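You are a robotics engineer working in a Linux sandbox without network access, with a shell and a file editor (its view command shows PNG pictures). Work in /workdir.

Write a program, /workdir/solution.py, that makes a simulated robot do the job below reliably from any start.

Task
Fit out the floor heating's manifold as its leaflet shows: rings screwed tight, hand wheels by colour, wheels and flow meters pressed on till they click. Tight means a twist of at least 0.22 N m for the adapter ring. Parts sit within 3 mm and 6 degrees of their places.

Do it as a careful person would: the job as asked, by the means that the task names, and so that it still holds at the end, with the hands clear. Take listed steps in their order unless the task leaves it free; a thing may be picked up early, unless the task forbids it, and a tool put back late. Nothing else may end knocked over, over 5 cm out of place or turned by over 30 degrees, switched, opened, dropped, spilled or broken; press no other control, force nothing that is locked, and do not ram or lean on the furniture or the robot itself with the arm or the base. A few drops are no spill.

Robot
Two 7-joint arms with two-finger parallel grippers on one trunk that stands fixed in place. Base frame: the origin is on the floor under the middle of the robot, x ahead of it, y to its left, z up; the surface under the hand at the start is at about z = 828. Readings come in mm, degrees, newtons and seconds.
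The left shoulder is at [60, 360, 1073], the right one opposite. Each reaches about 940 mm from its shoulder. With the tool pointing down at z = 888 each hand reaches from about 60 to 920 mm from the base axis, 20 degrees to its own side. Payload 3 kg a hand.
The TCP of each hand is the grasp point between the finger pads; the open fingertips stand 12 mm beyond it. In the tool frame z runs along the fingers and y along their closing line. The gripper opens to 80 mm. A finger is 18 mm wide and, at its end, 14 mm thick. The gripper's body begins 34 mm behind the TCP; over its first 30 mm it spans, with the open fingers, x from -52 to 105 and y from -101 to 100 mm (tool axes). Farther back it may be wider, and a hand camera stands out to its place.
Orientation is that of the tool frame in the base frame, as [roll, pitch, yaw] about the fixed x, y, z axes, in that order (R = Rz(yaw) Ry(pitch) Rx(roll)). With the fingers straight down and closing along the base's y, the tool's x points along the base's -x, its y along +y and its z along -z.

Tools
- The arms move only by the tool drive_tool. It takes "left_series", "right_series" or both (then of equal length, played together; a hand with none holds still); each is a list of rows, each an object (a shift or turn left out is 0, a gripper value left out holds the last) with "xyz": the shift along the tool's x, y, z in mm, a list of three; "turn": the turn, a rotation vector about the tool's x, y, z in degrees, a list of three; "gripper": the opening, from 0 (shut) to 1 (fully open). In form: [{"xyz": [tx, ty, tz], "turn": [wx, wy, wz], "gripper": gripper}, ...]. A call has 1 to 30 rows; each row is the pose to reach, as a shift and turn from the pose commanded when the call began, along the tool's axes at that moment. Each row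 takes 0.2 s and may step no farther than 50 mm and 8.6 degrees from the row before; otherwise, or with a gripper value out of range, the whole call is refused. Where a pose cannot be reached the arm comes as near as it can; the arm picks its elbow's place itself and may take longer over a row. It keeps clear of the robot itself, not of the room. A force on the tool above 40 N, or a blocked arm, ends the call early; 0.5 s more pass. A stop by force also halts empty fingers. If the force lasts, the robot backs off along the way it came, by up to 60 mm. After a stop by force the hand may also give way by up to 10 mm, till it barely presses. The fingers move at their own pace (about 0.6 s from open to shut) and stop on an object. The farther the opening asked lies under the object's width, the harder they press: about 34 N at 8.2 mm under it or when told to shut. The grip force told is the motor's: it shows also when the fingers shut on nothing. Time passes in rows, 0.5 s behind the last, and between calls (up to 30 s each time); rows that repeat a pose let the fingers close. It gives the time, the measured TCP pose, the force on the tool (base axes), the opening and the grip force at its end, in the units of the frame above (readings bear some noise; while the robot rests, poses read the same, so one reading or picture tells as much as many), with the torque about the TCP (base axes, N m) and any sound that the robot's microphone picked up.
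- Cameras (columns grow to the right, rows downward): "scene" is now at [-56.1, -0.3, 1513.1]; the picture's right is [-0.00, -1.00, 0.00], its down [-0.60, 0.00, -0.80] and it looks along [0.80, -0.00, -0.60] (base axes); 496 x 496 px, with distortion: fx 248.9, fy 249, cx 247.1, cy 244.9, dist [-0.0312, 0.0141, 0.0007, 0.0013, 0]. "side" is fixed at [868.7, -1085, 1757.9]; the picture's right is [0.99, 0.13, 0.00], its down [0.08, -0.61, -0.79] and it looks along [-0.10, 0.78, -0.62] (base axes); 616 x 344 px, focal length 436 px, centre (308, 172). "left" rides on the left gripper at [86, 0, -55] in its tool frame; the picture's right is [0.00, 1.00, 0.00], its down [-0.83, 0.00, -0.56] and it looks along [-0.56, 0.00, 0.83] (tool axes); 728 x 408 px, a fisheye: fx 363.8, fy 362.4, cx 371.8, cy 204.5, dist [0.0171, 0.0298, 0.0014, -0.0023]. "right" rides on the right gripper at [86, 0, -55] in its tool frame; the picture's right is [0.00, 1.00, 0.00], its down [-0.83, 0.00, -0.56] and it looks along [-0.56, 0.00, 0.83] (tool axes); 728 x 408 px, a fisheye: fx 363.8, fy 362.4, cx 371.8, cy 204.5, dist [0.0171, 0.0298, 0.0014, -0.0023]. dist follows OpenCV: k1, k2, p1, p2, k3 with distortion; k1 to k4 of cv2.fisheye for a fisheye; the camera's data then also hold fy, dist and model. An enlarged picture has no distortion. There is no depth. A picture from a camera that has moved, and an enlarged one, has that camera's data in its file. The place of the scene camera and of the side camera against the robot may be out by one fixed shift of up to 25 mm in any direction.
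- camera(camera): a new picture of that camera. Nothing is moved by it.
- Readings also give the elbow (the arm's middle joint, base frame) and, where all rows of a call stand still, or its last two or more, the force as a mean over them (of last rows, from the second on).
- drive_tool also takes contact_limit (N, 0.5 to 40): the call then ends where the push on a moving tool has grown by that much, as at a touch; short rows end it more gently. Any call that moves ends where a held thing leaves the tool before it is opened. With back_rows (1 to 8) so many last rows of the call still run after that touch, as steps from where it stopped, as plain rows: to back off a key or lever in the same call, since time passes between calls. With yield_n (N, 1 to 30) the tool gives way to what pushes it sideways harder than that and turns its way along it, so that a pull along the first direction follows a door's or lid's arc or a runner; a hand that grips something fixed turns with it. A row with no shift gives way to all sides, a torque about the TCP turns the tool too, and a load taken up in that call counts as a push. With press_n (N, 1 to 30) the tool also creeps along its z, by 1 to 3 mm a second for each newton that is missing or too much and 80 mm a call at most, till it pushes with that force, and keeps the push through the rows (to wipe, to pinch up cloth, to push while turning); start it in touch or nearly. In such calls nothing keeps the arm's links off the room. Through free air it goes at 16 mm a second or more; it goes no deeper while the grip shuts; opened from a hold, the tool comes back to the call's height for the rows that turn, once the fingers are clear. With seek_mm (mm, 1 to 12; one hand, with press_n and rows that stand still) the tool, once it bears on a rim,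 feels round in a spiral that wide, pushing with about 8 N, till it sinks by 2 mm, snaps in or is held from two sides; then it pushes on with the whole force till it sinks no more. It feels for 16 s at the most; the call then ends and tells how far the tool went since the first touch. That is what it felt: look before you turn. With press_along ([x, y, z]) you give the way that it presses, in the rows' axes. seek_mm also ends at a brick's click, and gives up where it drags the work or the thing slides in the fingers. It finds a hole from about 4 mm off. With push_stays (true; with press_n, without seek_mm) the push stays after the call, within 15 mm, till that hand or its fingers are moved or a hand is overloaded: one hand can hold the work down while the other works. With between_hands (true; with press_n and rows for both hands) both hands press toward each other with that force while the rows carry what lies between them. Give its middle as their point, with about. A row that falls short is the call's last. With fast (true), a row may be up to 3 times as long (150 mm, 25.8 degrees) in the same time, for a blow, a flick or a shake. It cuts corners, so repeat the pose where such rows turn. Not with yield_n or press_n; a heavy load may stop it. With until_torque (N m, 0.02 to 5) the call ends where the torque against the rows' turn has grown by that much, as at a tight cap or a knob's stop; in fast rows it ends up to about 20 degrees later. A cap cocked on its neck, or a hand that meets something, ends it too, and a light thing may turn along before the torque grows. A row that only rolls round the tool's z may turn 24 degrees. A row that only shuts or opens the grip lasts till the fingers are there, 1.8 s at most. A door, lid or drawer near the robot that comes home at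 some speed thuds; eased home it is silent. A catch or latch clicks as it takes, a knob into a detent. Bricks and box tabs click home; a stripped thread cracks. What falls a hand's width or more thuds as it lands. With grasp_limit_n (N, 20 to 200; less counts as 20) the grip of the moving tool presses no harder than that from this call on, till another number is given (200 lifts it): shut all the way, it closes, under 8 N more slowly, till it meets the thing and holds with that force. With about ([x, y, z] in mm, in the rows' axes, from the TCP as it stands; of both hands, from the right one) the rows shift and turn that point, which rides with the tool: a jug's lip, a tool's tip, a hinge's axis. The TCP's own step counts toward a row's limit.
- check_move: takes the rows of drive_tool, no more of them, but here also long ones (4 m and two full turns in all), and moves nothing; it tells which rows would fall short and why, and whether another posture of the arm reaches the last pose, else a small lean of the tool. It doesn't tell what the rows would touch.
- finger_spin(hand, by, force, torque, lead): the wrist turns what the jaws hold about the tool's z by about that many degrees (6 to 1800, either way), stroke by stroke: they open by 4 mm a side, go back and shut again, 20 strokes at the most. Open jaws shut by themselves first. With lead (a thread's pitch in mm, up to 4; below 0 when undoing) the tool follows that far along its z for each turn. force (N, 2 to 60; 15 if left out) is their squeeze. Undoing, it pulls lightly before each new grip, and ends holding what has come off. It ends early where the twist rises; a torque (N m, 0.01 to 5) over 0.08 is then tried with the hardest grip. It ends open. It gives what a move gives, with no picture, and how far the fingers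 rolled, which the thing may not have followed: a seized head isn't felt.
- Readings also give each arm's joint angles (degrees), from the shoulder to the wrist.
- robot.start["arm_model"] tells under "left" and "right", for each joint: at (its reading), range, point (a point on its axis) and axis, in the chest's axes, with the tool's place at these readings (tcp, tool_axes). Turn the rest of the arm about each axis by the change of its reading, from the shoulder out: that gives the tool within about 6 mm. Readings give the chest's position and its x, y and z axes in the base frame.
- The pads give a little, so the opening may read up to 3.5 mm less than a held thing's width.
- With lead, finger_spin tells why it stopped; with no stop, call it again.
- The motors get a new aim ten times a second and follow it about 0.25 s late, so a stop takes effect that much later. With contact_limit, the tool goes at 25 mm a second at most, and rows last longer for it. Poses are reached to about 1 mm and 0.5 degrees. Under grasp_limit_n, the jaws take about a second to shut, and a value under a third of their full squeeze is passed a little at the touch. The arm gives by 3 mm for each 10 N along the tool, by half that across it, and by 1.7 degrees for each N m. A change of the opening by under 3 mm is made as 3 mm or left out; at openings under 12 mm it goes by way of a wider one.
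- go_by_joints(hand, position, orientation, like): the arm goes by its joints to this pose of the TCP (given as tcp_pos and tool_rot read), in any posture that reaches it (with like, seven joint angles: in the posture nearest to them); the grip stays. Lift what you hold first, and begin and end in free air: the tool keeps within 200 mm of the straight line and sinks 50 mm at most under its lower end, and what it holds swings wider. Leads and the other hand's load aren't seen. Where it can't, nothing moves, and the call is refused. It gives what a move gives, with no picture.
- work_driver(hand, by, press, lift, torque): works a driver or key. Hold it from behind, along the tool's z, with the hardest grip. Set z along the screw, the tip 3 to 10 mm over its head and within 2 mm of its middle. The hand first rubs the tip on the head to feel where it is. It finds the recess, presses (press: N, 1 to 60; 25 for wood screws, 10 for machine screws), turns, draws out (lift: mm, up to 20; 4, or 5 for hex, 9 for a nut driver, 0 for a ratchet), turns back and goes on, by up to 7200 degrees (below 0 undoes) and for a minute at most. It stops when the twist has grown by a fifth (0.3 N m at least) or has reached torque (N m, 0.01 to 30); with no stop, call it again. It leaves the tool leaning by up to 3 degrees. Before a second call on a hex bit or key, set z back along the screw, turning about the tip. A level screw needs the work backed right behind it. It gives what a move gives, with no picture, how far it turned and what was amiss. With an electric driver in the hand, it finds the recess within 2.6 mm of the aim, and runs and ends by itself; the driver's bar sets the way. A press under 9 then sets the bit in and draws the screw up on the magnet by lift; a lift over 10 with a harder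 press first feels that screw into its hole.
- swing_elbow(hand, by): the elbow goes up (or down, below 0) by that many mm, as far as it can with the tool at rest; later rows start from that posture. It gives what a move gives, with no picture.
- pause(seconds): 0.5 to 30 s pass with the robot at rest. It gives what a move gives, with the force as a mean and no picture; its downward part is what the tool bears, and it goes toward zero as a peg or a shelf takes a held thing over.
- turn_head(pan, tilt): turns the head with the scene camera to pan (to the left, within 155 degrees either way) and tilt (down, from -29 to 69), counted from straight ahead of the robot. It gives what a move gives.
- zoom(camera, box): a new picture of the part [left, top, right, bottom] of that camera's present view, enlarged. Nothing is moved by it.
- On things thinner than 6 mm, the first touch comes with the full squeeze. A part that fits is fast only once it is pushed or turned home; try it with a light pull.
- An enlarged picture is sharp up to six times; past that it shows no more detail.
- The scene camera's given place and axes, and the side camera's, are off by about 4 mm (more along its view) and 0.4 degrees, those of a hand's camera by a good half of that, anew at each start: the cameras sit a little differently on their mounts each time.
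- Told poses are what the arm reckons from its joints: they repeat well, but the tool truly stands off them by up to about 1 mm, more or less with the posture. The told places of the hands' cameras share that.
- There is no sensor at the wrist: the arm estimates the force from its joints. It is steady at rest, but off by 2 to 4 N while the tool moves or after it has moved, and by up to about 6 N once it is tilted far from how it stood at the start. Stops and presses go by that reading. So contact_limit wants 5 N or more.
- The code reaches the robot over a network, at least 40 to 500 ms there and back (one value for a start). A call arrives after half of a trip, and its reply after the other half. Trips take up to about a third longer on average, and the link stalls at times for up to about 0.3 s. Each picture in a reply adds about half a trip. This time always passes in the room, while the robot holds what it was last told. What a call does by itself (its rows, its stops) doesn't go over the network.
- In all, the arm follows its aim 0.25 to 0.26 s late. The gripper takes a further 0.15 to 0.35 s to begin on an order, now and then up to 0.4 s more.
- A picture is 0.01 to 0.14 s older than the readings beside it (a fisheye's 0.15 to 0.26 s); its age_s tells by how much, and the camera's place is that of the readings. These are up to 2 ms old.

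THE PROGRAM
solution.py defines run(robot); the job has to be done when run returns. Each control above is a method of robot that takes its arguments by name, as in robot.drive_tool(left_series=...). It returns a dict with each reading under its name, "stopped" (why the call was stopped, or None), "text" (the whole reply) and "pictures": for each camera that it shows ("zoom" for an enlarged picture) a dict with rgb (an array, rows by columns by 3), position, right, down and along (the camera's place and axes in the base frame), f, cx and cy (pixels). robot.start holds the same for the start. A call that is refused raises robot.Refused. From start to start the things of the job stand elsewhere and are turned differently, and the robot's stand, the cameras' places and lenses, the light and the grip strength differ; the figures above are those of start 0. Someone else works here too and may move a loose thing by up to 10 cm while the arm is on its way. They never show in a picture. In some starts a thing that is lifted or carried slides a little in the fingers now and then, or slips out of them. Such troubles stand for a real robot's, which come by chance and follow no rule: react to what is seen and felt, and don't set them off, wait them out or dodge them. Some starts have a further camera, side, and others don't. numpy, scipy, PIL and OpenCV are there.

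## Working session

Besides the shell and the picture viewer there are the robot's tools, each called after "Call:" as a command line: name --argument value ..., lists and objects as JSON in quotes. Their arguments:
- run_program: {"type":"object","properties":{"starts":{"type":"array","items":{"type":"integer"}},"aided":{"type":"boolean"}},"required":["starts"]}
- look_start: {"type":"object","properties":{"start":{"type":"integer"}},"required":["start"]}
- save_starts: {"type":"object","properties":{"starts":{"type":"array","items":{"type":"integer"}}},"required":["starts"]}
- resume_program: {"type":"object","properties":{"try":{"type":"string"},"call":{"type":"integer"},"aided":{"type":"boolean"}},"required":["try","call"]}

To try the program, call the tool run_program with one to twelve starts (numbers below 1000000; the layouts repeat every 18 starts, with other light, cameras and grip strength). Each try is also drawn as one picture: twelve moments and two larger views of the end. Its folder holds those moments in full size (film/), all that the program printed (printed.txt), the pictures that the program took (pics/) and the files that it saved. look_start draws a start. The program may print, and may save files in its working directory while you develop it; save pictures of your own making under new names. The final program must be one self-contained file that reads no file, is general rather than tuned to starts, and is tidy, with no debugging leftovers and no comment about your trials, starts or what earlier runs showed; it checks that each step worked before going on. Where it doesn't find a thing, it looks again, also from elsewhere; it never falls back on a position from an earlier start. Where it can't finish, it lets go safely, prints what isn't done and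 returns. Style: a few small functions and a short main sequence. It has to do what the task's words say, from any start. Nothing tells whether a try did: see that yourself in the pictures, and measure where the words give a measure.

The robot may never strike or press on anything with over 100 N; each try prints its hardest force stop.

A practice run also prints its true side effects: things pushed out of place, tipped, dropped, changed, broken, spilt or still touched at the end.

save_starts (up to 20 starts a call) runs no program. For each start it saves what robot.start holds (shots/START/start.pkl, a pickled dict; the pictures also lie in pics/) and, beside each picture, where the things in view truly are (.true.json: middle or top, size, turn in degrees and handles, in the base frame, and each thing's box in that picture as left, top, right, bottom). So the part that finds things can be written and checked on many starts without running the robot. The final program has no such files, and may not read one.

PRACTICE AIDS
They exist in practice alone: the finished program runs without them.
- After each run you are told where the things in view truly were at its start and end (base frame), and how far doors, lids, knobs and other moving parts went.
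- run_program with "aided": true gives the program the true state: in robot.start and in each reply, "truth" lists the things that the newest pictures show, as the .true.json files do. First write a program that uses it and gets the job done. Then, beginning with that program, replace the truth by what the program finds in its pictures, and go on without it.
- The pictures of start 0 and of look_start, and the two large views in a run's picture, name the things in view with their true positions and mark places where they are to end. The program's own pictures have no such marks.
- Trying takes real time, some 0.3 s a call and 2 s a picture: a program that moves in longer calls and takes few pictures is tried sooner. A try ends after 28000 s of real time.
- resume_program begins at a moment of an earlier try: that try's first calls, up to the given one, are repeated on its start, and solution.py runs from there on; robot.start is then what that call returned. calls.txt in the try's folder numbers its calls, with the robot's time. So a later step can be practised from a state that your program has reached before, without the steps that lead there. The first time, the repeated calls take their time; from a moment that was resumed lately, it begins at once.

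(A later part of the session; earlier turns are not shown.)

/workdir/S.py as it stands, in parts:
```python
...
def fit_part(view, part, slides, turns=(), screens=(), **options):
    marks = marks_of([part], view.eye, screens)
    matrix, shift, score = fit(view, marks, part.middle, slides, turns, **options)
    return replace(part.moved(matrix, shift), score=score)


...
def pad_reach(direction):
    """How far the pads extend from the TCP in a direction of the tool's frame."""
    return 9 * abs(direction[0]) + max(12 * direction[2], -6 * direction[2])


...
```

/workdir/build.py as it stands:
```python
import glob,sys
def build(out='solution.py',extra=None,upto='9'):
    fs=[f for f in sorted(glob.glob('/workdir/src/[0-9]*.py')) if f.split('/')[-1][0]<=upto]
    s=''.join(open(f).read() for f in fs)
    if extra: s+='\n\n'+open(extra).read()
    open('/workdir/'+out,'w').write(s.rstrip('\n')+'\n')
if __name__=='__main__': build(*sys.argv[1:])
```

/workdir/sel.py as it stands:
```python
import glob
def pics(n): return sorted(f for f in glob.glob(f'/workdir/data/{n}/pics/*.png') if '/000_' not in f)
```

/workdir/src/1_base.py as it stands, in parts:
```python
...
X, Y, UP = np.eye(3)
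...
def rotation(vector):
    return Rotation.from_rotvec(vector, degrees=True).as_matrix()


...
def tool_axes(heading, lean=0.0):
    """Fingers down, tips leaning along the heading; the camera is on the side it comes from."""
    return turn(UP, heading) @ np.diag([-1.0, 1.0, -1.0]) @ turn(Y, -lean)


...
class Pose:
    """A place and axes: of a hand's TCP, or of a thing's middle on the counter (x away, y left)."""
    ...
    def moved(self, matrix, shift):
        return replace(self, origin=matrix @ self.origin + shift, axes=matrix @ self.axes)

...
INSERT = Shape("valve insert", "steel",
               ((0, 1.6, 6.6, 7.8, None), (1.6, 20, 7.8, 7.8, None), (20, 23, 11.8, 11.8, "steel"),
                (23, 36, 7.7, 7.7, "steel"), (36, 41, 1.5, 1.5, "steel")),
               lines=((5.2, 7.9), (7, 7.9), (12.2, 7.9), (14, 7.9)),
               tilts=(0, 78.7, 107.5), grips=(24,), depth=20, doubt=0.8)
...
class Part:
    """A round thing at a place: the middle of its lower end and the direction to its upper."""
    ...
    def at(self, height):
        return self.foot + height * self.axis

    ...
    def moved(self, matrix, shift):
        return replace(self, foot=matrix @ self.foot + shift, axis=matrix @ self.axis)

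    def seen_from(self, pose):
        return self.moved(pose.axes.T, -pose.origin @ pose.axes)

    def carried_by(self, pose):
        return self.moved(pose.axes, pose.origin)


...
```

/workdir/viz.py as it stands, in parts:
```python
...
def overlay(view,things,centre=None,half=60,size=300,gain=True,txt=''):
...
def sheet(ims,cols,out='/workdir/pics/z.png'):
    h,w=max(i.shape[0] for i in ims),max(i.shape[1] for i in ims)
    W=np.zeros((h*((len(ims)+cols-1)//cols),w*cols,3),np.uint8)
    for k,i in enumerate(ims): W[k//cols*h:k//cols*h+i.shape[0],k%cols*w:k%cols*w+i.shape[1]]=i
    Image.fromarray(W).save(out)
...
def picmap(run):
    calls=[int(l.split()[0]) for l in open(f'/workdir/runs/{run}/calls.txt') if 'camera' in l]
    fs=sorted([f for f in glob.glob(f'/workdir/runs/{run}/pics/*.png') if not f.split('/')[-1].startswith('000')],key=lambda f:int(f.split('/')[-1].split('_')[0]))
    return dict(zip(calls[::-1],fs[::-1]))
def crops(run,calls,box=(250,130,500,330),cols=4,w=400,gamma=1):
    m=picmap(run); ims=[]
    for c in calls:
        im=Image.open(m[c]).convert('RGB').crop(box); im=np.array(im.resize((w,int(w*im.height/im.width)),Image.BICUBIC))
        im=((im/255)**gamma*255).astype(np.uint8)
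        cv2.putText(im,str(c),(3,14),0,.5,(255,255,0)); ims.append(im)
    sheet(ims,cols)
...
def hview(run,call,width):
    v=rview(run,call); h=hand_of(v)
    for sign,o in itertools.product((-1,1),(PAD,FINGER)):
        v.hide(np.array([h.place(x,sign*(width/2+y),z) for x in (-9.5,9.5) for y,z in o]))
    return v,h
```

Call:
run_program --starts '[20,22]'

```text
start 20: the program ran to its end; ended at 252 s after 135 calls; force stops 0; side effects: none; picture: runs/025_start20/film.png
truly, at the start (base frame, mm): heating manifold middle [782.0, -80.0, 868.0], turned -92.0 degrees; valve insert middle [781.0, 328.0, 852.0], turned 116.0 degrees; valve insert middle [853.0, 158.0, 852.0], turned 46.0 degrees; valve insert middle [775.0, 208.0, 852.0], turned 152.0 degrees; valve insert middle [789.0, 138.0, 852.0], turned -88.0 degrees; adapter ring middle [694.0, 346.0, 840.0], turned -152.0 degrees; red hand wheel middle [716.0, -312.0, 852.0], turned 104.0 degrees; flow meter middle [844.0, -440.0, 844.0], turned 127.0 degrees; adapter ring middle [769.0, 278.0, 840.0], turned 77.0 degrees; yellow hand wheel middle [819.0, -375.0, 852.0], turned -91.0 degrees; flow meter middle [784.0, -492.0, 863.0], turned -91.0 degrees; adapter ring middle [702.0, 227.0, 840.0], turned 61.0 degrees; green hand wheel middle [700.0, -382.0, 852.0], turned 4.0 degrees; flow meter middle [744.0, -439.0, 863.0], turned -91.0 degrees; adapter ring middle [724.0, 150.0, 840.0], turned -89.0 degrees; blue hand wheel middle [790.0, -293.0, 852.0], turned -39.0 degrees
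truly, at the end (base frame, mm): heating manifold middle [758.0, -80.0, 868.0], turned -93.0 degrees; valve insert middle [725.0, 323.0, 844.0], turned 103.0 degrees; valve insert middle [853.0, 158.0, 852.0], turned 46.0 degrees; valve insert middle [775.0, 158.0, 852.0], turned 160.0 degrees; valve insert middle [796.0, -175.0, 908.0], turned -116.0 degrees; adapter ring middle [691.0, 348.0, 840.0], turned -153.0 degrees; red hand wheel middle [716.0, -312.0, 852.0], turned 104.0 degrees; flow meter middle [844.0, -440.0, 844.0], turned 127.0 degrees; adapter ring middle [769.0, 278.0, 840.0], turned 77.0 degrees; yellow hand wheel middle [819.0, -375.0, 852.0], turned -91.0 degrees; flow meter middle [784.0, -492.0, 863.0], turned -91.0 degrees; adapter ring middle [702.0, 227.0, 840.0], turned 61.0 degrees; green hand wheel middle [700.0, -382.0, 852.0], turned 4.0 degrees; flow meter middle [744.0, -439.0, 863.0], turned -91.0 degrees; adapter ring middle [724.0, 150.0, 840.0], turned -89.0 degrees; blue hand wheel middle [790.0, -293.0, 852.0], turned -39.0 degrees
TROUBLE 45 pick the valve insert is no longer where it was
TROUBLE 93 put_in the valve insert has slid in the fingers
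TROUBLE 103 put_in the valve insert does not find its seat
TROUBLE 104 get_clear the left hand did not get there: None
TROUBLE 113 put_in the valve insert does not find its seat
TROUBLE 114 get_clear the left hand did not get there: None
TROUBLE 123 put_in the valve insert does not find its seat
TROUBLE 124 get_clear the left hand did not get there: None
TROUBLE 126 put_in the left hand finds no room to fit the valve insert
TROUBLE 126 put_in the left hand finds no room to fit the valve insert
Stopped, because the left hand finds no room to fit the valve insert. Not done: valve insert at station 3, valve insert at station 2, valve insert at station 1, adapter ring at station 4, adapter ring at station 3, adapter ring at station 2, adapter ring at station 1, tightening at station 1, tightening at station 2, tightening at station 3, tightening at station 4, red hand wheel at station 1, yellow hand wheel at station 2, green hand wheel at station 3, blue hand wheel at station 4, flow meter at station 1, flow meter at station 2, flow meter at station 3, flow meter at station 4.
real 312 cpu 20 sim 252.4

start 22: the program ran to its end; ended at 1294 s after 739 calls; force stops 0; side effects: mf meter0 is still touched; picture: runs/025_start22/film.png
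truly, at the start (base frame, mm): heating manifold middle [698.0, 78.0, 868.0], turned -90.0 degrees; valve insert middle [738.0, 453.0, 852.0], turned 51.0 degrees; valve insert middle [673.0, 406.0, 852.0], turned -31.0 degrees; valve insert middle [751.0, 317.0, 852.0], turned 59.0 degrees; valve insert middle [712.0, 294.0, 852.0], turned -90.0 degrees; adapter ring middle [661.0, 480.0, 840.0], turned -62.0 degrees; red hand wheel middle [615.0, -146.0, 852.0], turned -90.0 degrees; flow meter middle [747.0, -302.0, 844.0], turned -11.0 degrees; adapter ring middle [618.0, 421.0, 840.0], turned -90.0 degrees; yellow hand wheel middle [718.0, -220.0, 852.0], turned -90.0 degrees; flow meter middle [716.0, -349.0, 844.0], turned 65.0 degrees; adapter ring middle [619.0, 357.0, 840.0], turned -90.0 degrees; green hand wheel middle [614.0, -219.0, 852.0], turned -90.0 degrees; flow meter middle [586.0, -278.0, 844.0], turned 116.0 degrees; adapter ring middle [656.0, 295.0, 840.0], turned -179.0 degrees; blue hand wheel middle [719.0, -147.0, 852.0], turned -90.0 degrees
truly, at the end (base frame, mm): heating manifold middle [695.0, 79.0, 868.0], turned -91.0 degrees; valve insert middle [739.0, 171.0, 908.0], turned 61.0 degrees; valve insert middle [736.0, 47.0, 908.0], turned -53.0 degrees; valve insert middle [735.0, -14.0, 908.0], turned 38.0 degrees; valve insert middle [738.0, 110.0, 908.0], turned -99.0 degrees; adapter ring middle [738.0, 171.0, 908.0], turned -151.0 degrees; red hand wheel middle [738.0, 171.0, 927.0], turned -62.0 degrees; flow meter middle [424.0, -421.0, 1113.0], turned 77.0 degrees; adapter ring middle [736.0, 47.0, 908.0], turned -128.0 degrees; yellow hand wheel middle [737.0, 109.0, 927.0], turned -62.0 degrees; flow meter middle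 [658.0, 49.0, 909.0], turned -124.0 degrees; adapter ring middle [735.0, -14.0, 908.0], turned -133.0 degrees; green hand wheel middle [736.0, 47.0, 927.0], turned -75.0 degrees; flow meter middle [659.0, 111.0, 909.0], turned 177.0 degrees; adapter ring middle [737.0, 109.0, 908.0], turned -150.0 degrees; blue hand wheel middle [735.0, -14.0, 927.0], turned -57.0 degrees
TROUBLE 667 put_in the flow meter has slid in the fingers
TROUBLE 724 put_in the right hand finds no room to fit the flow meter
TROUBLE 724 put_in the right hand finds no room to fit the flow meter
TROUBLE 724 put_in the right hand finds no room to fit the flow meter
TROUBLE 724 put_in the right hand finds no room to fit the flow meter
TROUBLE 724 put_in the right hand finds no room to fit the flow meter
TROUBLE 724 put_in the right hand finds no room to fit the flow meter
Stopped, because the right hand finds no room to fit the flow meter. Not done: flow meter at station 4.
TROUBLE 726 lay_down the right hand finds no room to lay the flow meter down
TROUBLE 728 lay_down the right hand finds no room to lay the flow meter down
TROUBLE 731 lay_down the right hand finds no room to lay the flow meter down
TROUBLE 733 lay_down the right hand finds no room to lay the flow meter down
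TROUBLE 735 lay_down the right hand finds no room to lay the flow meter down
TROUBLE 737 lay_down the right hand finds no room to lay the flow meter down
real 2092 cpu 125 sim 1294.4
```

```bash
cd /workdir && cut -c1-260 runs/025_start20/log.txt
```

```text
[   4    8] search <[781.1 -80.8 828. ] y-1.9 s1.88>
[   7   16] view_manifold <[783.3 -79.5 828. ] y-2.1 s1.74>
[  11   23] calibrate [-1.5 -0.2  3.  -0.2 -0.   0. ]
[  13   27] search <[ 766.2 -392.9  828. ] y-0.5 s2.02>
[  16   34] view_manifold <[782.  -81.7 828. ] y-2.0 s1.89>
[  20   40] calibrate [ 0.8 -0.6 -1.5  0.4 -0.2 -0.2]
[  22   43] search <[768.6 247.  828. ] y1.2 s1.95>
[  24   45] -- done step 1
[  24   45] bring_near [783.1 -79.8 828. ]
[  24   45]   choose draw the manifold near <opt 0.0 at [784.9 -79.9 868. ] h-2 lean0 span80+0>
[  27   51]   view_manifold <[781.5 -79.8 828. ] y-2.0 s1.94>
[  27   51]   choose draw the manifold near <opt 0.0 at [783.3 -79.8 868. ] h-2 lean0 span80+0>
[  32   59]   feel_to False miss [-0.7  0.3 -0.1] F[ 1.7 -0.2 -0.9]
[  36   65]   * drive_tool [751.3, -81.4, 873.2] [179.4, 0.8, 177.5] F [2.2, 0.1, -1.2] M [-0.11, 0.21, 0.11] w 80.0 g 0.2 the force on the tool changed by as much as was asked; the commanded pose now lies on the row's line, as far along as the tool got []
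[  36   65]   feel_to True miss [24.3 -3.6  5.2] F[ 2.2  0.1 -1.2]
[  37   66]   * drive_tool [763.5, -82.2, 873.1] [179.4, 0.8, 177.5] F [0.6, -0.6, -1.1] M [0.1, 0.04, 0.17] w 80.0 g 0.1  []
[  40   68]   view_manifold <[757.5 -79.6 828. ] y-2.6 s1.91>
[  40   68] -- done step 2
[  40   68] fit valve insert 3
[  43   75]   survey val[789. 138.]t0:1.58 val[853. 158.]t0:1.47 val[775. 208.]t0:1.47 val[781. 328.]t0:1.45 ada[702. 228.]t0:2.11 ada[725. 150.]t0:2.10 ada[769. 278.]t0:2.04 ada[695. 346.]t0:2.00
[  43   75]   pick left <opt 7.4 at [781.3 327.8 870.8] h-72 lean45 span15+16>
[  45   82]     see/pick d[-0.4  2.8  0. ] turn 0.0 s0.11
[  45   82]     TROUBLE the valve insert is no longer where it was
[  46   83] fit valve insert 3
[  48   87]   survey val[775. 207.]t0:1.63 val[789. 138.]t0:1.56 val[853. 158.]t0:1.40 val[706. 326.]t79:1.04 ada[702. 227.]t0:2.11 ada[769. 277.]t0:2.06 ada[724. 150.]t0:1.99 ada[691. 348.]t0:1.85
[  48   87]   pick left <opt 7.5 at [789.5 138.2 871. ] h-12 lean36 span15+16>
[  50   92]     see/pick d[-0.4  0.1  0. ] turn 0.0 s1.48
[  54   98]     feel_to False miss [ 0.2 -0.2  0.8] F[-1.3  0.9  1.9]
[  58  103]     set_jaws 0 w14.0 F[-0.7  0.6 -0.4]
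[  59  104]   put_in left 3
[  59  104]     choose fit the valve insert <opt 5.2 at [ 795.2 -174.4  927. ] h-40 lean36 span15+10>
[  61  106]     view_manifold <[758.4 -80.3 828. ] y-2.3 s1.65>
[  61  106]     see/check_load d[-0.3  0.3 -1. ] turn 0.1 s1.31
[  61  106]     choose fit the valve insert <opt 5.6 at [ 796.6 -174.9  928.1] h-40 lean36 span15+10>
[  66  112]     see/check_load d[ 0.3 -0.2  0. ] turn 0.2 s1.05
[  66  112]     see/check_aim d[ 0.7 -1.   0. ] turn 0.0 s1.75
[  67  114]     feel_to True miss [-0.7  0.2 23.4] F[-2.3  1.3  2.8]
[  68  117]     * drive_tool [794.9, -173.9, 927.8] [-179.9, 37.1, 140.6] F [-2.1, 0.3, 2.7] M [0.02, -0.11, 0.12] w 14.0 g 23.0 stopped in row 2 (left hand): it sank and bears again, or is held from two sides; the commanded pose is now the measured one ['the 
[  70  119]   set_jaws 31 w31.0 F[-1.8  0.7  2.3]
[  73  123]   view_manifold <[758.  -80.3 828. ] y-2.5 s1.94>
[  73  123]   see/confirm d[-1.   0.6  0. ] turn 0.0 s1.00
[  73  123] -- done step 3
[  73  123] fit valve insert 2
[  75  126]   survey val[774. 208.]t0:1.52 val[852. 159.]t0:1.47 val[706. 329.]t79:1.11 ada[702. 228.]t0:2.13 ada[768. 278.]t0:2.04 ada[724. 151.]t0:2.03 ada[691. 348.]t0:1.86
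[  75  126]   pick left <opt 3.5 at [774.4 208.4 870.6] h-12 lean24 span15+16>
[  77  130]     see/pick d[0.1 0.2 0. ] turn 0.0 s1.66
[  81  136]     feel_to False miss [-0.   0.3  0.4] F[-1.2 -0.8  0.9]
[  85  141]     set_jaws 0 w13.6 F[-2.2 -1.1  2.4]
[  86  142]   put_in left 2
[  86  142]     choose fit the valve insert <opt 2.4 at [ 798.6 -113.1  926.6] h-30 lean24 span15+10>
[  88  145]     view_manifold <[758.2 -80.6 828. ] y-2.3 s1.83>
[  88  145]     see/check_load d[-0.4  0.2  1.2] turn 0.4 s0.40
[  88  145]     choose fit the valve insert <opt 4.4 at [ 799.6 -113.7  925.5] h-30 lean24 span15+10>
[  93  150]     see/check_load d[ 1.5 -0.9  3.5] turn 1.5 s0.59
[  93  150]     TROUBLE the valve insert has slid in the fingers
[  94  151] fit valve insert 2
[  94  151]   put_in left 2
[  94  151]     choose fit the valve insert <opt 7.5 at [ 798.1 -112.3  922. ] h-50 lean25 span15+10>
[  96  153]     view_manifold <[758.3 -80.2 828. ] y-2.4 s1.71>
[  96  153]     see/check_load d[ 0.6 -0.6 -0.9] turn 1.5 s0.72
[  96  153]     choose fit the valve insert <opt 5.7 at [ 797.2 -110.9  922.7] h-50 lean27 span15+10>
[ 101  158]     see/check_load d[ 1.3 -1.5 -0.1] turn 1.5 s0.50
[ 101  158]     see/check_aim d[-0.1  0.5  0. ] turn 0.0 s1.73
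[ 102  159]     feel_to True miss [ 0.5  0.1 29.8] F[0.  0.2 1.5]
[ 103  176]     * drive_tool [799.4, -110.8, 943.5] [179.7, 27.0, 130.1] F [-1.6, 0.7, 7.6] M [0.09, -0.18, 0.19] w 13.2 g 23.2  ['the left tool went since the first touch: [0.7, 0.2, -2.0]']
[ 103  176]     TROUBLE the valve insert does not find its seat
[ 104  178] TROUBLE the left hand did not get there: None
[ 104  178] fit valve insert 2
[ 104  178]   put_in left 2
[ 104  178]     choose fit the valve insert <opt 4.6 at [ 794.  -112.1  922.6] h-10 lean28 span15+10>
[ 106  180]     view_manifold <[758.2 -80.4 828. ] y-2.4 s1.93>
[ 106  180]     see/check_load d[ 2.6 -0.5  0.2] turn 2.7 s0.63
[ 106  180]     choose fit the valve insert <opt 4.5 at [ 792.1 -111.9  922.1] h-10 lean25 span15+10>
[ 111  185]     see/check_load d[ 0.5 -0.1 -0.2] turn 1.0 s0.32
[ 111  185]     see/check_aim d[-0.7  0.7  0. ] turn 0.0 s1.75
[ 112  187]     feel_to True miss [ 0.6 -0.1 29.1] F[-2.3 -3.3  1.6]
[ 113  204]     * drive_tool [793.1, -111.4, 942.8] [-179.9, 26.0, 168.2] F [-5.2, 2.4, 7.3] M [-0.08, -0.48, 0.14] w 13.4 g 22.7  ['the left tool went since the first touch: [0.4, 0.7, -1.2]']
[ 113  204]     TROUBLE the valve insert does not find its seat
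[ 114  205] TROUBLE the left hand did not get there: None
[ 114  205] fit valve insert 2
[ 114  205]   put_in left 2
[ 114  205]     choose fit the valve insert <opt 11.6 at [ 792.7 -109.6  922.4] h-30 lean24 span15+10>
[ 116  207]     view_manifold <[759.3 -80.4 828. ] y-2.3 s1.91>
[ 116  207]     see/check_load d[ 1.1 -0.6  0.6] turn 3.1 s0.50
[ 116  207]     choose fit the valve insert <opt 12.2 at [ 793.5 -109.3  921.9] h-30 lean21 span15+10>
[ 121  212]     see/check_load d[ 0.4 -0.3 -0. ] turn 0.2 s0.27
[ 121  212]     see/check_aim d[-1.7  0.6  0. ] turn 0.0 s1.72
[ 122  213]     feel_to True miss [ 0.3 -0.3 28.6] F[-0.7 -0.7  0.5]
[ 123  231]     * drive_tool [792.3, -111.1, 942.7] [-179.4, 21.9, 148.0] F [-1.1, -1.8, 8.1] M [-0.05, -0.07, 0.1] w 13.2 g 22.9  ['the left tool went since the first touch: [-1.3, -1.3, -0.8]']
[ 123  231]     TROUBLE the valve insert does not find its seat
[ 124  232] TROUBLE the left hand did not get there: None
[ 124  232] fit valve insert 2
[ 124  232]   put_in left 2
[ 124  232]     choose fit the valve insert <opt 19.8 at [ 793.1 -109.1  921.9] h-30 lean21 span15+10>
[ 126  234]     view_manifold <[759.1 -80.9 828. ] y-2.4 s1.92>
[ 126  234]     see/check_load d[ 0.9 -0.5  0.4] turn 3.1 s0.34
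[ 126  234]     TROUBLE the left hand finds no room to fit the valve insert
[ 126  234] fit valve insert 2
[ 126  234]   put_in left 2
[ 126  234]     TROUBLE the left hand finds no room to fit the valve insert
[ 126  234] lay_down left
[ 128  237]   see/check_load d[ 0.2 -0.   0. ] turn 2.0 s0.40
[ 128  237]   choose lay the valve insert down <opt 0.3 at [762.9 158.9 866.1] h-10 lean16 span15+10>
[ 131  246]   feel_to True miss [-0.2  0.5  3.9] F[-2.7 -0.4  0.7]
[ 133  248]   set_jaws 31 w31.2 F[-2.6 -0.9  0.1]
```

```bash
cd /workdir && grep -n "done step 1[89]" runs/025_start22/log.txt; awk '/done step 18/{f=1} f' runs/025_start22/log.txt | grep -v '\* drive_tool' | cut -c1-200
```

```text
287:[ 514  867] -- done step 18
321:[ 569  953] -- done step 19
[ 514  867] -- done step 18
[ 514  867] fit flow meter 0
[ 516  870]   survey flo[ 750. -273.]t97:1.24 flo[ 685. -354.]t97:1.21 flo[ 669. -333.]t97:1.18 flo[ 570. -304.]t97:1.15
[ 516  870]   pick right <opt 0.1 at [ 651.5 -320.2  848.3] h-36 lean0 span25+14>
[ 518  874]     see/pick d[1.5 0.4 0. ] turn 0.8 s1.38
[ 522  881]     feel_to False miss [-0.2 -0.3 -0.1] F[1.  0.7 2.7]
[ 526  885]     set_jaws 0 w23.8 F[1.  0.6 3.1]
[ 527  886]   lay_down right
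[ 529  888]     see/check_load d[ 1.9 -0.   0. ] turn 2.0 s1.36
[ 529  888]     choose lay the flow meter down <opt 4.3 at [ 649.1 -181.5  848.6] h-13 lean3 span25+10>
[ 532  895]     feel_to False miss [-0.1 -0.5  0.6] F[-0.2 -0.2  4.8]
[ 534  898]     set_jaws 39 w38.8 F[0.6 0.2 2.2]
[ 537  901]   survey flo[ 668. -187.]t97:1.40 flo[ 749. -273.]t97:1.24 flo[ 684. -354.]t97:1.23 flo[ 570. -303.]t97:1.14
[ 537  901]   pick right <opt 8.1 at [ 624.  -176.   850.7] h166 lean46 span16+16>
[ 540  910]     see/pick d[ 0.4 -0.5  0. ] turn 1.6 s1.17
[ 544  916]     feel_to False miss [ 0.3  0.7 -0.6] F[-0.6  0.7  3.8]
[ 548  921]     set_jaws 0 w15.0 F[-1.5 -0.3  3.3]
[ 549  922]   put_in right 0
[ 549  922]     choose fit the flow meter <opt 3.1 at [655.2 168.8 922.5] h30 lean51 span16+10>
[ 552  928]     view_manifold <[694.9  79.6 828. ] y-1.2 s1.53>
[ 552  928]     see/check_load d[2.3 1.3 0.4] turn 1.9 s1.22
[ 552  928]     choose fit the flow meter <opt 2.9 at [652.  168.4 920.9] h30 lean49 span16+10>
[ 557  935]     see/check_load d[ 2.3  1.3 -0.1] turn 1.6 s1.33
[ 558  937]     feel_to True miss [ 0.1  0.5 21. ] F[-0.4 -1.   3.8]
[ 564  946]   press_home [652.5 169.3 921.4] F[-1.1 -2.4 -0.9]
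[ 566  948]   set_jaws 32 w32.0 F[ 0.  -0.1  1.1]
[ 569  953]   view_manifold <[694.3  79.3 828. ] y-1.3 s1.76>
[ 569  953]   see/confirm d[0.2 0.1 0. ] turn 0.0 s1.56
[ 569  953] -- done step 19
[ 569  953] fit flow meter 1
[ 571  957]   survey flo[ 751. -273.]t97:1.30 flo[ 686. -354.]t97:1.14 flo[ 570. -304.]t97:1.13
[ 571  957]   pick right <opt 5.5 at [ 582.7 -286.1  853.1] h57 lean12 span25+14>
[ 573  962]     see/pick d[1.9 1.7 0. ] turn 0.3 s1.49
[ 577  968]     feel_to False miss [ 0.6 -0.3  0.7] F[-0.2 -0.5  2.6]
[ 581  973]     set_jaws 0 w23.5 F[-0.3  0.3  1.3]
[ 582  974]   lay_down right
[ 584  977]     see/check_load d[ 0.5 -0.  -1.6] turn 3.4 s1.17
[ 584  977]     choose lay the flow meter down <opt 5.2 at [ 676.6 -243.2  854.2] h161 lean3 span25+10>
[ 588  989]     feel_to True miss [0.  0.5 0.5] F[-1.1 -0.9  3.5]
[ 590  991]     set_jaws 39 w38.8 F[-1.2 -0.7  3.9]
[ 594  999]   survey flo[ 697. -254.]t97:1.37 flo[ 749. -272.]t97:1.30 flo[ 685. -354.]t97:1.26
[ 594  999]   pick right <opt 8.0 at [ 654.  -238.3  850.6] h159 lean52 span16+16>
[ 597 1008]     see/pick d[1.3 0.6 0. ] turn 0.5 s1.22
[ 601 1014]     feel_to False miss [-0.6  0.1 -0.5] F[-0.3 -0.1  1.9]
[ 603 1016]     set_jaws 0 w15.0 F[-0.8 -0.5  1.9]
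[ 604 1018]   put_in right 1
[ 604 1018]     choose fit the flow meter <opt 2.4 at [651.6 106.9 922.8] h30 lean45 span16+10>
[ 607 1024]     view_manifold <[695.3  79.2 828. ] y-1.3 s1.50>
[ 607 1024]     see/check_load d[ 3.5  2.  -1.1] turn 0.3 s1.20
[ 607 1024]     choose fit the flow meter <opt 2.4 at [649.3 105.  920.7] h30 lean45 span16+10>
[ 612 1031]     see/check_load d[0.8 0.5 0.1] turn 0.5 s1.21
[ 613 1033]     feel_to True miss [-0.1 -0.  21.9] F[ 0.7 -0.1  3. ]
[ 620 1043]   press_home [651.7 107.2 920.5] F[ 0.2  0.9 -1. ]
[ 622 1046]   set_jaws 32 w32.0 F[0.5 1.3 2.7]
[ 625 1051]   view_manifold <[695.5  79.4 828. ] y-1.2 s1.74>
[ 625 1051]   see/confirm d[-0.1  0.2  0. ] turn 0.0 s1.88
[ 625 1051] -- done step 20
[ 625 1051] fit flow meter 2
[ 627 1055]   survey flo[ 751. -273.]t97:1.32 flo[ 686. -354.]t97:1.26
[ 627 1055]   pick right <opt 12.5 at [ 707.3 -348.9  853.1] h10 lean12 span25+14>
[ 629 1058]     see/pick d[1.7 0.8 0. ] turn 0.2 s1.55
[ 632 1064]     feel_to False miss [ 0.3 -0.1 -0.5] F[-2.1  0.5  1.4]
[ 636 1068]     set_jaws 0 w23.8 F[-1.6 -0.2  1.3]
[ 637 1069]   lay_down right
[ 639 1071]     see/check_load d[ 0.9 -0.  -1.8] turn 2.0 s1.29
[ 639 1071]     choose lay the flow meter down <opt 5.2 at [ 677.1 -243.2  854.7] h161 lean2 span25+10>
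[ 643 1082]     feel_to False miss [0.3 0.7 0.3] F[-0.4  0.6  2.4]
[ 645 1085]     set_jaws 39 w38.8 F[0.  1.  1.7]
[ 649 1093]   survey flo[ 702. -242.]t97:1.33 flo[ 751. -272.]t97:1.30
[ 649 1093]   pick right <opt 8.0 at [ 657.6 -230.8  850.6] h166 lean52 span16+16>
[ 652 1102]     see/pick d[0.8 0.7 0. ] turn 0.2 s1.13
[ 656 1108]     feel_to False miss [0.4 0.5 0.1] F[-0.7 -0.2  1.7]
[ 659 1111]     set_jaws 0 w15.0 F[-0.2 -0.3  1.7]
[ 660 1112]   put_in right 2
[ 660 1112]     choose fit the flow meter <opt 2.4 at [650.8  46.3 922.8] h20 lean45 span16+10>
[ 663 1119]     view_manifold <[695.7  79.1 828. ] y-1.3 s1.57>
[ 663 1119]     see/check_load d[ 3.6  1.3 -0.8] turn 0.3 s1.22
[ 663 1119]     choose fit the flow meter <opt 2.5 at [651.4  40.  920.7] h50 lean45 span16+10>
[ 667 1126]     see/check_load d[ 1.4  1.6 -0.4] turn 1.0 s1.14
[ 667 1126]     TROUBLE the flow meter has slid in the fingers
[ 668 1127] fit flow meter 2
[ 668 1127]   put_in right 2
[ 668 1127]     choose fit the flow meter <opt 2.3 at [646.1  44.3 921.3] h20 lean44 span16+10>
[ 670 1131]     view_manifold <[695.5  79.5 828. ] y-1.3 s1.56>
[ 670 1131]     see/check_load d[-0.1 -0.   0.1] turn 0.6 s1.30
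[ 670 1131]     choose fit the flow meter <opt 2.5 at [645.9  44.7 921.2] h20 lean45 span16+10>
[ 675 1137]     see/check_load d[ 0.4  0.2 -0. ] turn 1.6 s1.25
[ 676 1139]     feel_to True miss [-0.5  0.1 22.6] F[-1.3  0.3  3.2]
[ 683 1151]   press_home [649.9  46.3 921.3] F[1.3 3.4 0.2]
[ 685 1154]   set_jaws 32 w32.0 F[0.3 0.5 2.8]
[ 688 1159]   view_manifold <[695.9  79.9 828. ] y-1.2 s1.72>
[ 688 1159]   see/confirm d[-0.1  0.2  0. ] turn 0.0 s1.88
[ 688 1159] -- done step 21
[ 688 1159] fit flow meter 3
[ 690 1162]   survey flo[ 751. -272.]t97:1.29
[ 690 1162]   pick right <opt 13.2 at [ 742.4 -302.5  851.8] h-14 lean12 span63+14>
[ 692 1165]     see/pick d[3.6 0.4 0. ] turn 3.5 s1.45
[ 696 1171]     feel_to False miss [0.6 0.2 0.8] F[-1.2  0.1  3.1]
[ 700 1176]     set_jaws 0 w62.2 F[-1.7 -0.2  2.1]
[ 701 1178]   lay_down right
[ 703 1179]     see/check_load d[ 1.5 -0.  -0.5] turn 0.0 s1.21
[ 703 1179]     choose lay the flow meter down <opt 4.4 at [ 639.8 -177.6  852.5] h-43 lean0 span63+10>
[ 706 1187]     feel_to True miss [ 0.  -0.1  5. ] F[-3.4  0.7  2.5]
[ 708 1189]     set_jaws 77 w76.8 F[-2.7  0.7  2.4]
[ 711 1193]   survey flo[ 670. -162.]t97:1.19
[ 711 1193]   pick right <opt 8.1 at [ 636.7 -192.5  850.7] h-137 lean46 span16+16>
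[ 714 1201]     see/pick d[-1.4  0.6  0. ] turn 0.5 s1.35
[ 718 1207]     feel_to False miss [0.  0.1 0.2] F[ 0.4 -1.7  3.9]
[ 720 1209]     set_jaws 0 w14.6 F[ 0.5 -2.   3.9]
[ 721 1211]   put_in right 3
[ 721 1211]     choose fit the flow meter <opt 3.1 at [651.2 -17.7 922.5] h40 lean51 span16+10>
[ 724 1218]     view_manifold <[695.7  79.2 828. ] y-1.3 s1.22>
[ 724 1218]     see/check_load d[ 1.8  1.5 -0.5] turn 3.0 s1.30
[ 724 1218]     TROUBLE the right hand finds no room to fit the flow meter
[ 724 1218] fit flow meter 3
[ 724 1218]   put_in right 3
[ 724 1218]     TROUBLE the right hand finds no room to fit the flow meter
[ 724 1218] fit flow meter 3
[ 724 1218]   put_in right 3
[ 724 1218]     TROUBLE the right hand finds no room to fit the flow meter
[ 724 1218] fit flow meter 3
[ 724 1218]   put_in right 3
[ 724 1218]     TROUBLE the right hand finds no room to fit the flow meter
[ 724 1218] fit flow meter 3
[ 724 1218]   put_in right 3
[ 724 1218]     TROUBLE the right hand finds no room to fit the flow meter
[ 724 1218] fit flow meter 3
[ 724 1218]   put_in right 3
[ 724 1218]     TROUBLE the right hand finds no room to fit the flow meter
[ 724 1218] lay_down right
[ 726 1222]   see/check_load d[ 1.9  0.  -2.2] turn 2.6 s1.33
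[ 726 1222]   TROUBLE the right hand finds no room to lay the flow meter down
[ 726 1222] lay_down right
[ 728 1233]   see/check_load d[ 1.1 -0.  -0.5] turn 0.4 s1.33
[ 728 1233]   TROUBLE the right hand finds no room to lay the flow meter down
[ 729 1244] lay_down right
[ 731 1246]   see/check_load d[ 0.4  0.2 -0.4] turn 0.7 s1.35
[ 731 1246]   TROUBLE the right hand finds no room to lay the flow meter down
[ 731 1246] lay_down right
[ 733 1258]   see/check_load d[-0.6  0.2  0.2] turn 0.6 s1.51
[ 733 1258]   TROUBLE the right hand finds no room to lay the flow meter down
[ 733 1258] lay_down right
[ 735 1270]   see/check_load d[-0.1  0.   0.7] turn 0.6 s1.41
[ 735 1270]   TROUBLE the right hand finds no room to lay the flow meter down
[ 735 1270] lay_down right
[ 737 1281]   see/check_load d[-0.3 -0.1  0.6] turn 0.2 s1.52
[ 737 1281]   TROUBLE the right hand finds no room to lay the flow meter down
```

```bash
cd /workdir && python3 - <<'EOF'
from viz import *
print(sorted(picmap('025_start20')))
crops('025_start20',[45,61,66,88,93,96,101,106,111,116,121,128],box=(270,200,470,408),cols=4,w=380,gamma=.7)
EOF
```

```text
[4, 7, 9, 11, 13, 16, 18, 20, 22, 24, 27, 40, 43, 45, 48, 50, 61, 66, 73, 75, 77, 88, 93, 96, 101, 106, 111, 116, 121, 126, 128]
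```

View /workdir/pics/z.png

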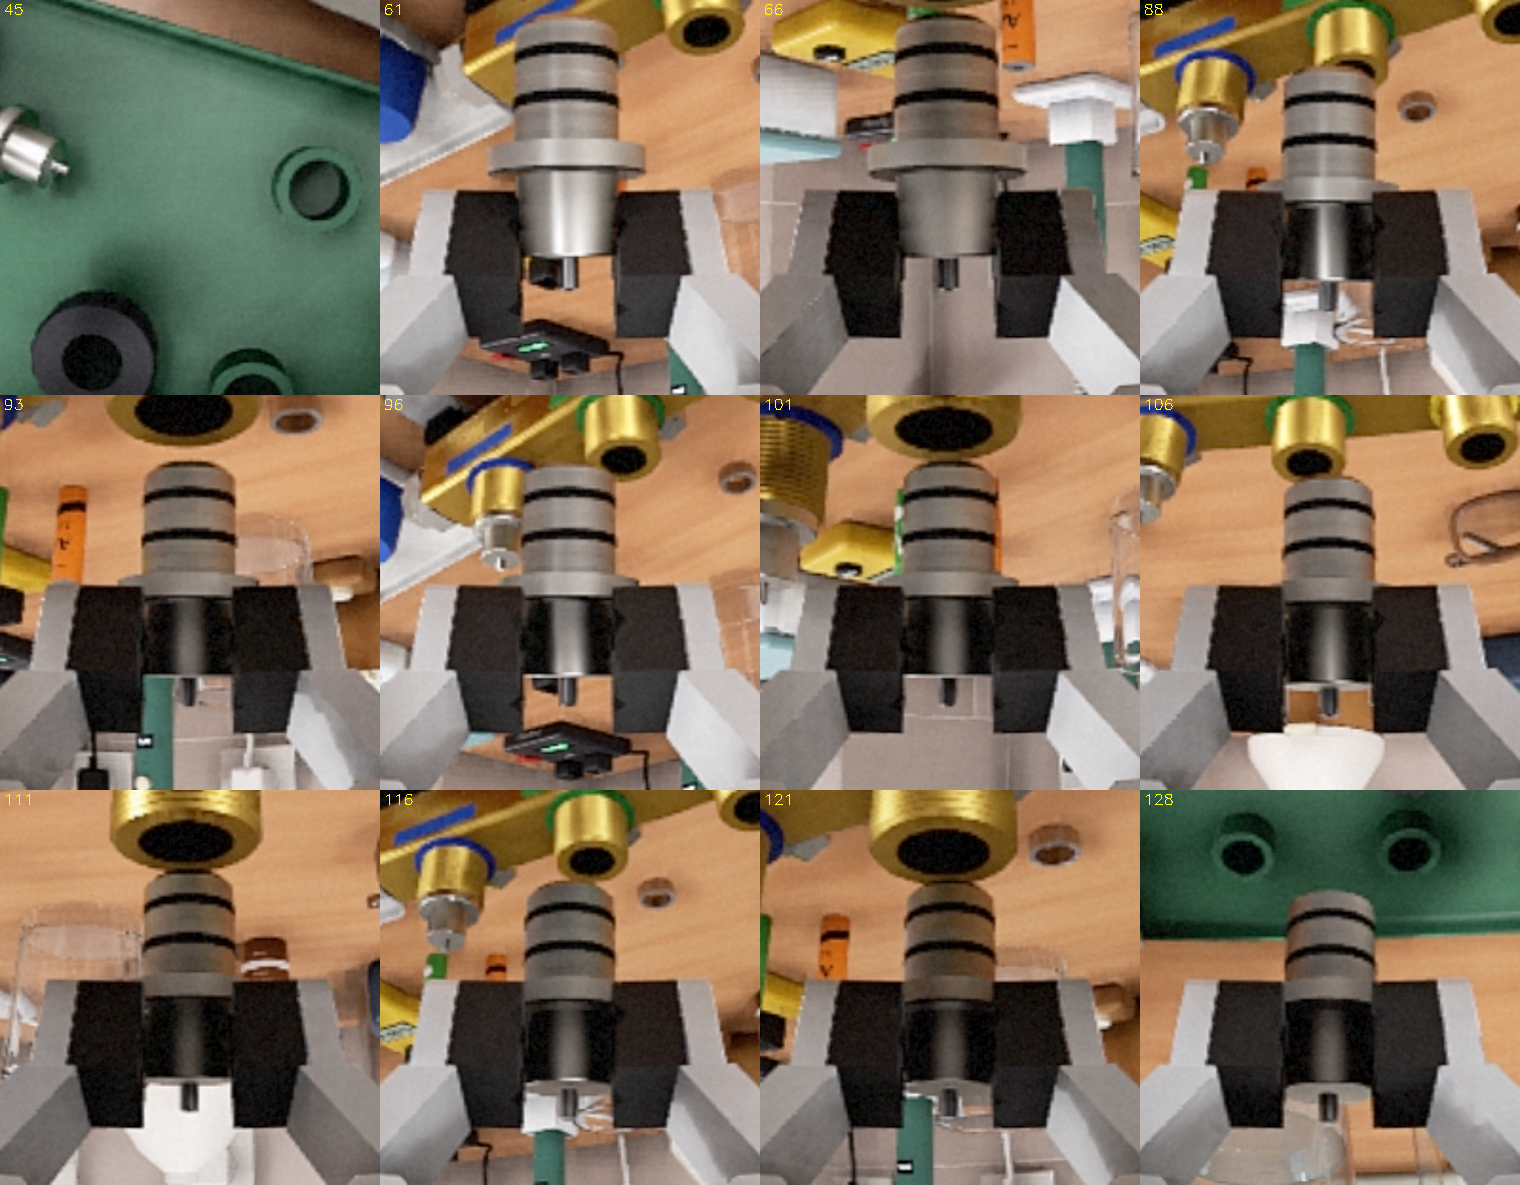

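```bash
cd /workdir && cat > t18.py <<'EOF'
from viz import *
run='025_start20'
def nominal(shape,slant,tips):
    part=Part(shape,0*X,UP); axes=tool_axes(0,slant)
    return part.seen_from(Pose(part.at(tips+pad_reach(-part.axis@axes)),axes))
ims=[]
for call,sl,w in ((61,36,14),(66,36,14),(88,24,13.6),(93,24,13.6),(96,24,13.6),(106,24,13.2),(116,24,13.2),(128,24,13.2)):
    v,h=hview(run,call,w); p=nominal(INSERT,sl,24).carried_by(h); x,y,z=h.axes.T
    s0=fit_part(v,p,[0.3*x,0.3*z]).score
    best=None
    for dx,dz,t in itertools.product((-5,0,5),(-5,0,5),(-12,0,12)):
        q=p.moved(rotation(t*y),p.middle-rotation(t*y)@p.middle+dx*x+dz*z)
        r=fit_part(v,q,[3*x,3*z],[6*y]); r=fit_part(v,r,[1*x,1*z],[2*y])
        if best is None or r.score>best.score: best=r
    b=best.seen_from(h); n=p.seen_from(h)
    print(call,f'{s0:.2f} -> {best.score:.2f}',b.middle-n.middle,np.degrees(np.arctan2(*(-b.axis[[0,2]]))).round(1))
    ims+= [overlay(v,[p],p.middle,30,350,txt=f'{call} nominal {s0:.2f}'),overlay(v,[best],p.middle,30,350,txt=f'best {best.score:.2f}')]
sheet(ims,4)
EOF
python3 t18.py
```

```text
61 0.90 -> 1.44 [ 0.87 -0.    1.05] 36.0
66 0.64 -> 1.14 [ 1.01 -0.    0.87] 36.0
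88 0.35 -> 0.86 [-10.41   0.     5.01] 33.9
93 0.39 -> 0.81 [-10.54   0.     5.14] 33.7
96 0.44 -> 1.04 [-9.81 -0.    4.34] 33.0
106 0.42 -> 0.84 [-10.56  -0.     2.14] 26.4
116 0.18 -> 0.72 [5.56 0.   8.06] 38.4
128 0.26 -> 0.69 [ 1.25  0.   11.14] 39.5
```

View /workdir/pics/z.png

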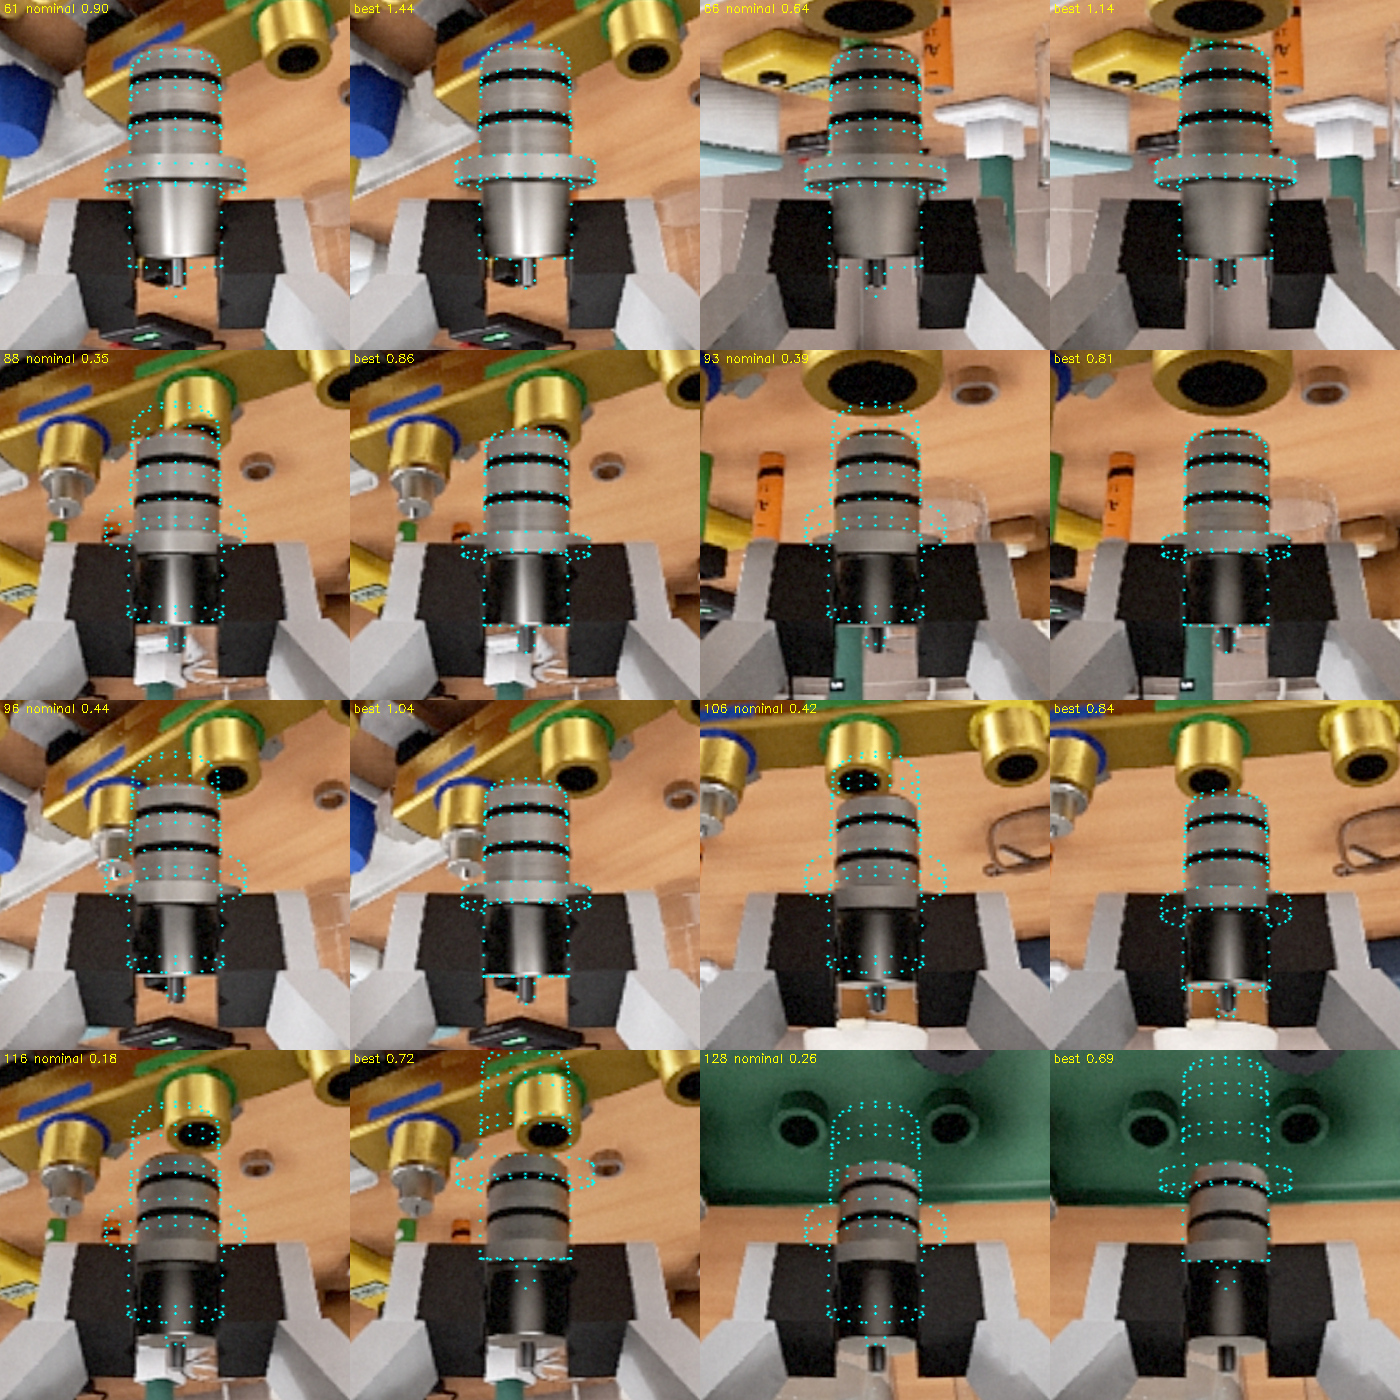

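```bash
cd /workdir && sed -n 75,90p runs/025_start20/calls.txt | cut -c1-330; cat > exp.py <<'EOF'
np.set_printoptions(precision=1, suppress=True, linewidth=200)
def run(robot):
    def tell(tag):
        r=robot.camera(camera='left')
        print(tag,r['clock'],r['left_tcp_pos'],r['left_width'],[ (np.round(t['centre'],1).tolist(),round(t['yaw'])) for t in r['truth'] if 'insert' in t['name']])
    import json
    r=robot.camera(camera='left'); print(r['truth'][1])
    tell('start')
    robot.drive_tool(left_series=[{"gripper":0}]*2,grasp_limit_n=34); tell('shut')
    R=Rotation.from_euler('xyz',r['left_tool_rot'],degrees=True).as_matrix()
    robot.drive_tool(left_series=[{"xyz":(R[2]*h).tolist()} for h in (32,65,65)]); tell('lift')
    robot.drive_tool(left_series=[{"xyz":(R[1]*-h).tolist()} for h in (40,80,120,160,160)]); tell('carry')
EOF
cp solution.py /tmp/dev_solution.py; python3 build.py solution.py exp.py
```

```text
75 126.6 s camera
76 130.5 s drive_tool
77 130.5 s camera
78 132.1 s drive_tool
79 133.0 s drive_tool
80 134.0 s drive_tool
81 136.3 s drive_tool
82 137.3 s drive_tool
83 138.3 s drive_tool
84 139.3 s drive_tool
85 140.8 s drive_tool
86 142.0 s drive_tool
87 144.6 s drive_tool
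88 144.7 s camera
89 146.8 s drive_tool
90 147.7 s drive_tool
```

Call:
resume_program --try "runs/025_start20" --call 84 --aided true

```text
start 20: the program crashed; ended at 139 s after 2 calls; force stops 0; side effects: none; picture: runs/026_start20/film.png
truly, at the start (base frame, mm): heating manifold middle [782.0, -80.0, 868.0], turned -92.0 degrees; valve insert middle [781.0, 328.0, 852.0], turned 116.0 degrees; valve insert middle [853.0, 158.0, 852.0], turned 46.0 degrees; valve insert middle [775.0, 208.0, 852.0], turned 152.0 degrees; valve insert middle [789.0, 138.0, 852.0], turned -88.0 degrees; adapter ring middle [694.0, 346.0, 840.0], turned -152.0 degrees; red hand wheel middle [716.0, -312.0, 852.0], turned 104.0 degrees; flow meter middle [844.0, -440.0, 844.0], turned 127.0 degrees; adapter ring middle [769.0, 278.0, 840.0], turned 77.0 degrees; yellow hand wheel middle [819.0, -375.0, 852.0], turned -91.0 degrees; flow meter middle [784.0, -492.0, 863.0], turned -91.0 degrees; adapter ring middle [702.0, 227.0, 840.0], turned 61.0 degrees; green hand wheel middle [700.0, -382.0, 852.0], turned 4.0 degrees; flow meter middle [744.0, -439.0, 863.0], turned -91.0 degrees; adapter ring middle [724.0, 150.0, 840.0], turned -89.0 degrees; blue hand wheel middle [790.0, -293.0, 852.0], turned -39.0 degrees
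truly, at the end (base frame, mm): heating manifold middle [758.0, -80.0, 868.0], turned -93.0 degrees; valve insert middle [725.0, 323.0, 844.0], turned 103.0 degrees; valve insert middle [853.0, 158.0, 852.0], turned 46.0 degrees; valve insert middle [775.0, 208.0, 852.0], turned 152.0 degrees; valve insert middle [796.0, -175.0, 908.0], turned -116.0 degrees; adapter ring middle [691.0, 348.0, 840.0], turned -153.0 degrees; red hand wheel middle [716.0, -312.0, 852.0], turned 104.0 degrees; flow meter middle [844.0, -440.0, 844.0], turned 127.0 degrees; adapter ring middle [769.0, 278.0, 840.0], turned 77.0 degrees; yellow hand wheel middle [819.0, -375.0, 852.0], turned -91.0 degrees; flow meter middle [784.0, -492.0, 863.0], turned -91.0 degrees; adapter ring middle [702.0, 227.0, 840.0], turned 61.0 degrees; green hand wheel middle [700.0, -382.0, 852.0], turned 4.0 degrees; flow meter middle [744.0, -439.0, 863.0], turned -91.0 degrees; adapter ring middle [724.0, 150.0, 840.0], turned -89.0 degrees; blue hand wheel middle [790.0, -293.0, 852.0], turned -39.0 degrees
{'name': 'valve insert', 'centre': [725.0, 323.0, 844.0], 'size': [24.0, 24.0, 41.0], 'yaw': 103.0, 'tilt': 78, 'foot_top_z': [824.0, 864.0]}
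Traceback (most recent call last):
  File "solution.py", line 1491, in run
    tell('start')
    ~~~~^^^^^^^^^
  File "solution.py", line 1488, in tell
    print(tag,r['clock'],r['left_tcp_pos'],r['left_width'],[ (np.round(t['centre'],1).tolist(),round(t['yaw'])) for t in r['truth'] if 'insert' in t['name']])
              ~^^^^^^^^^
KeyError: 'clock'
```

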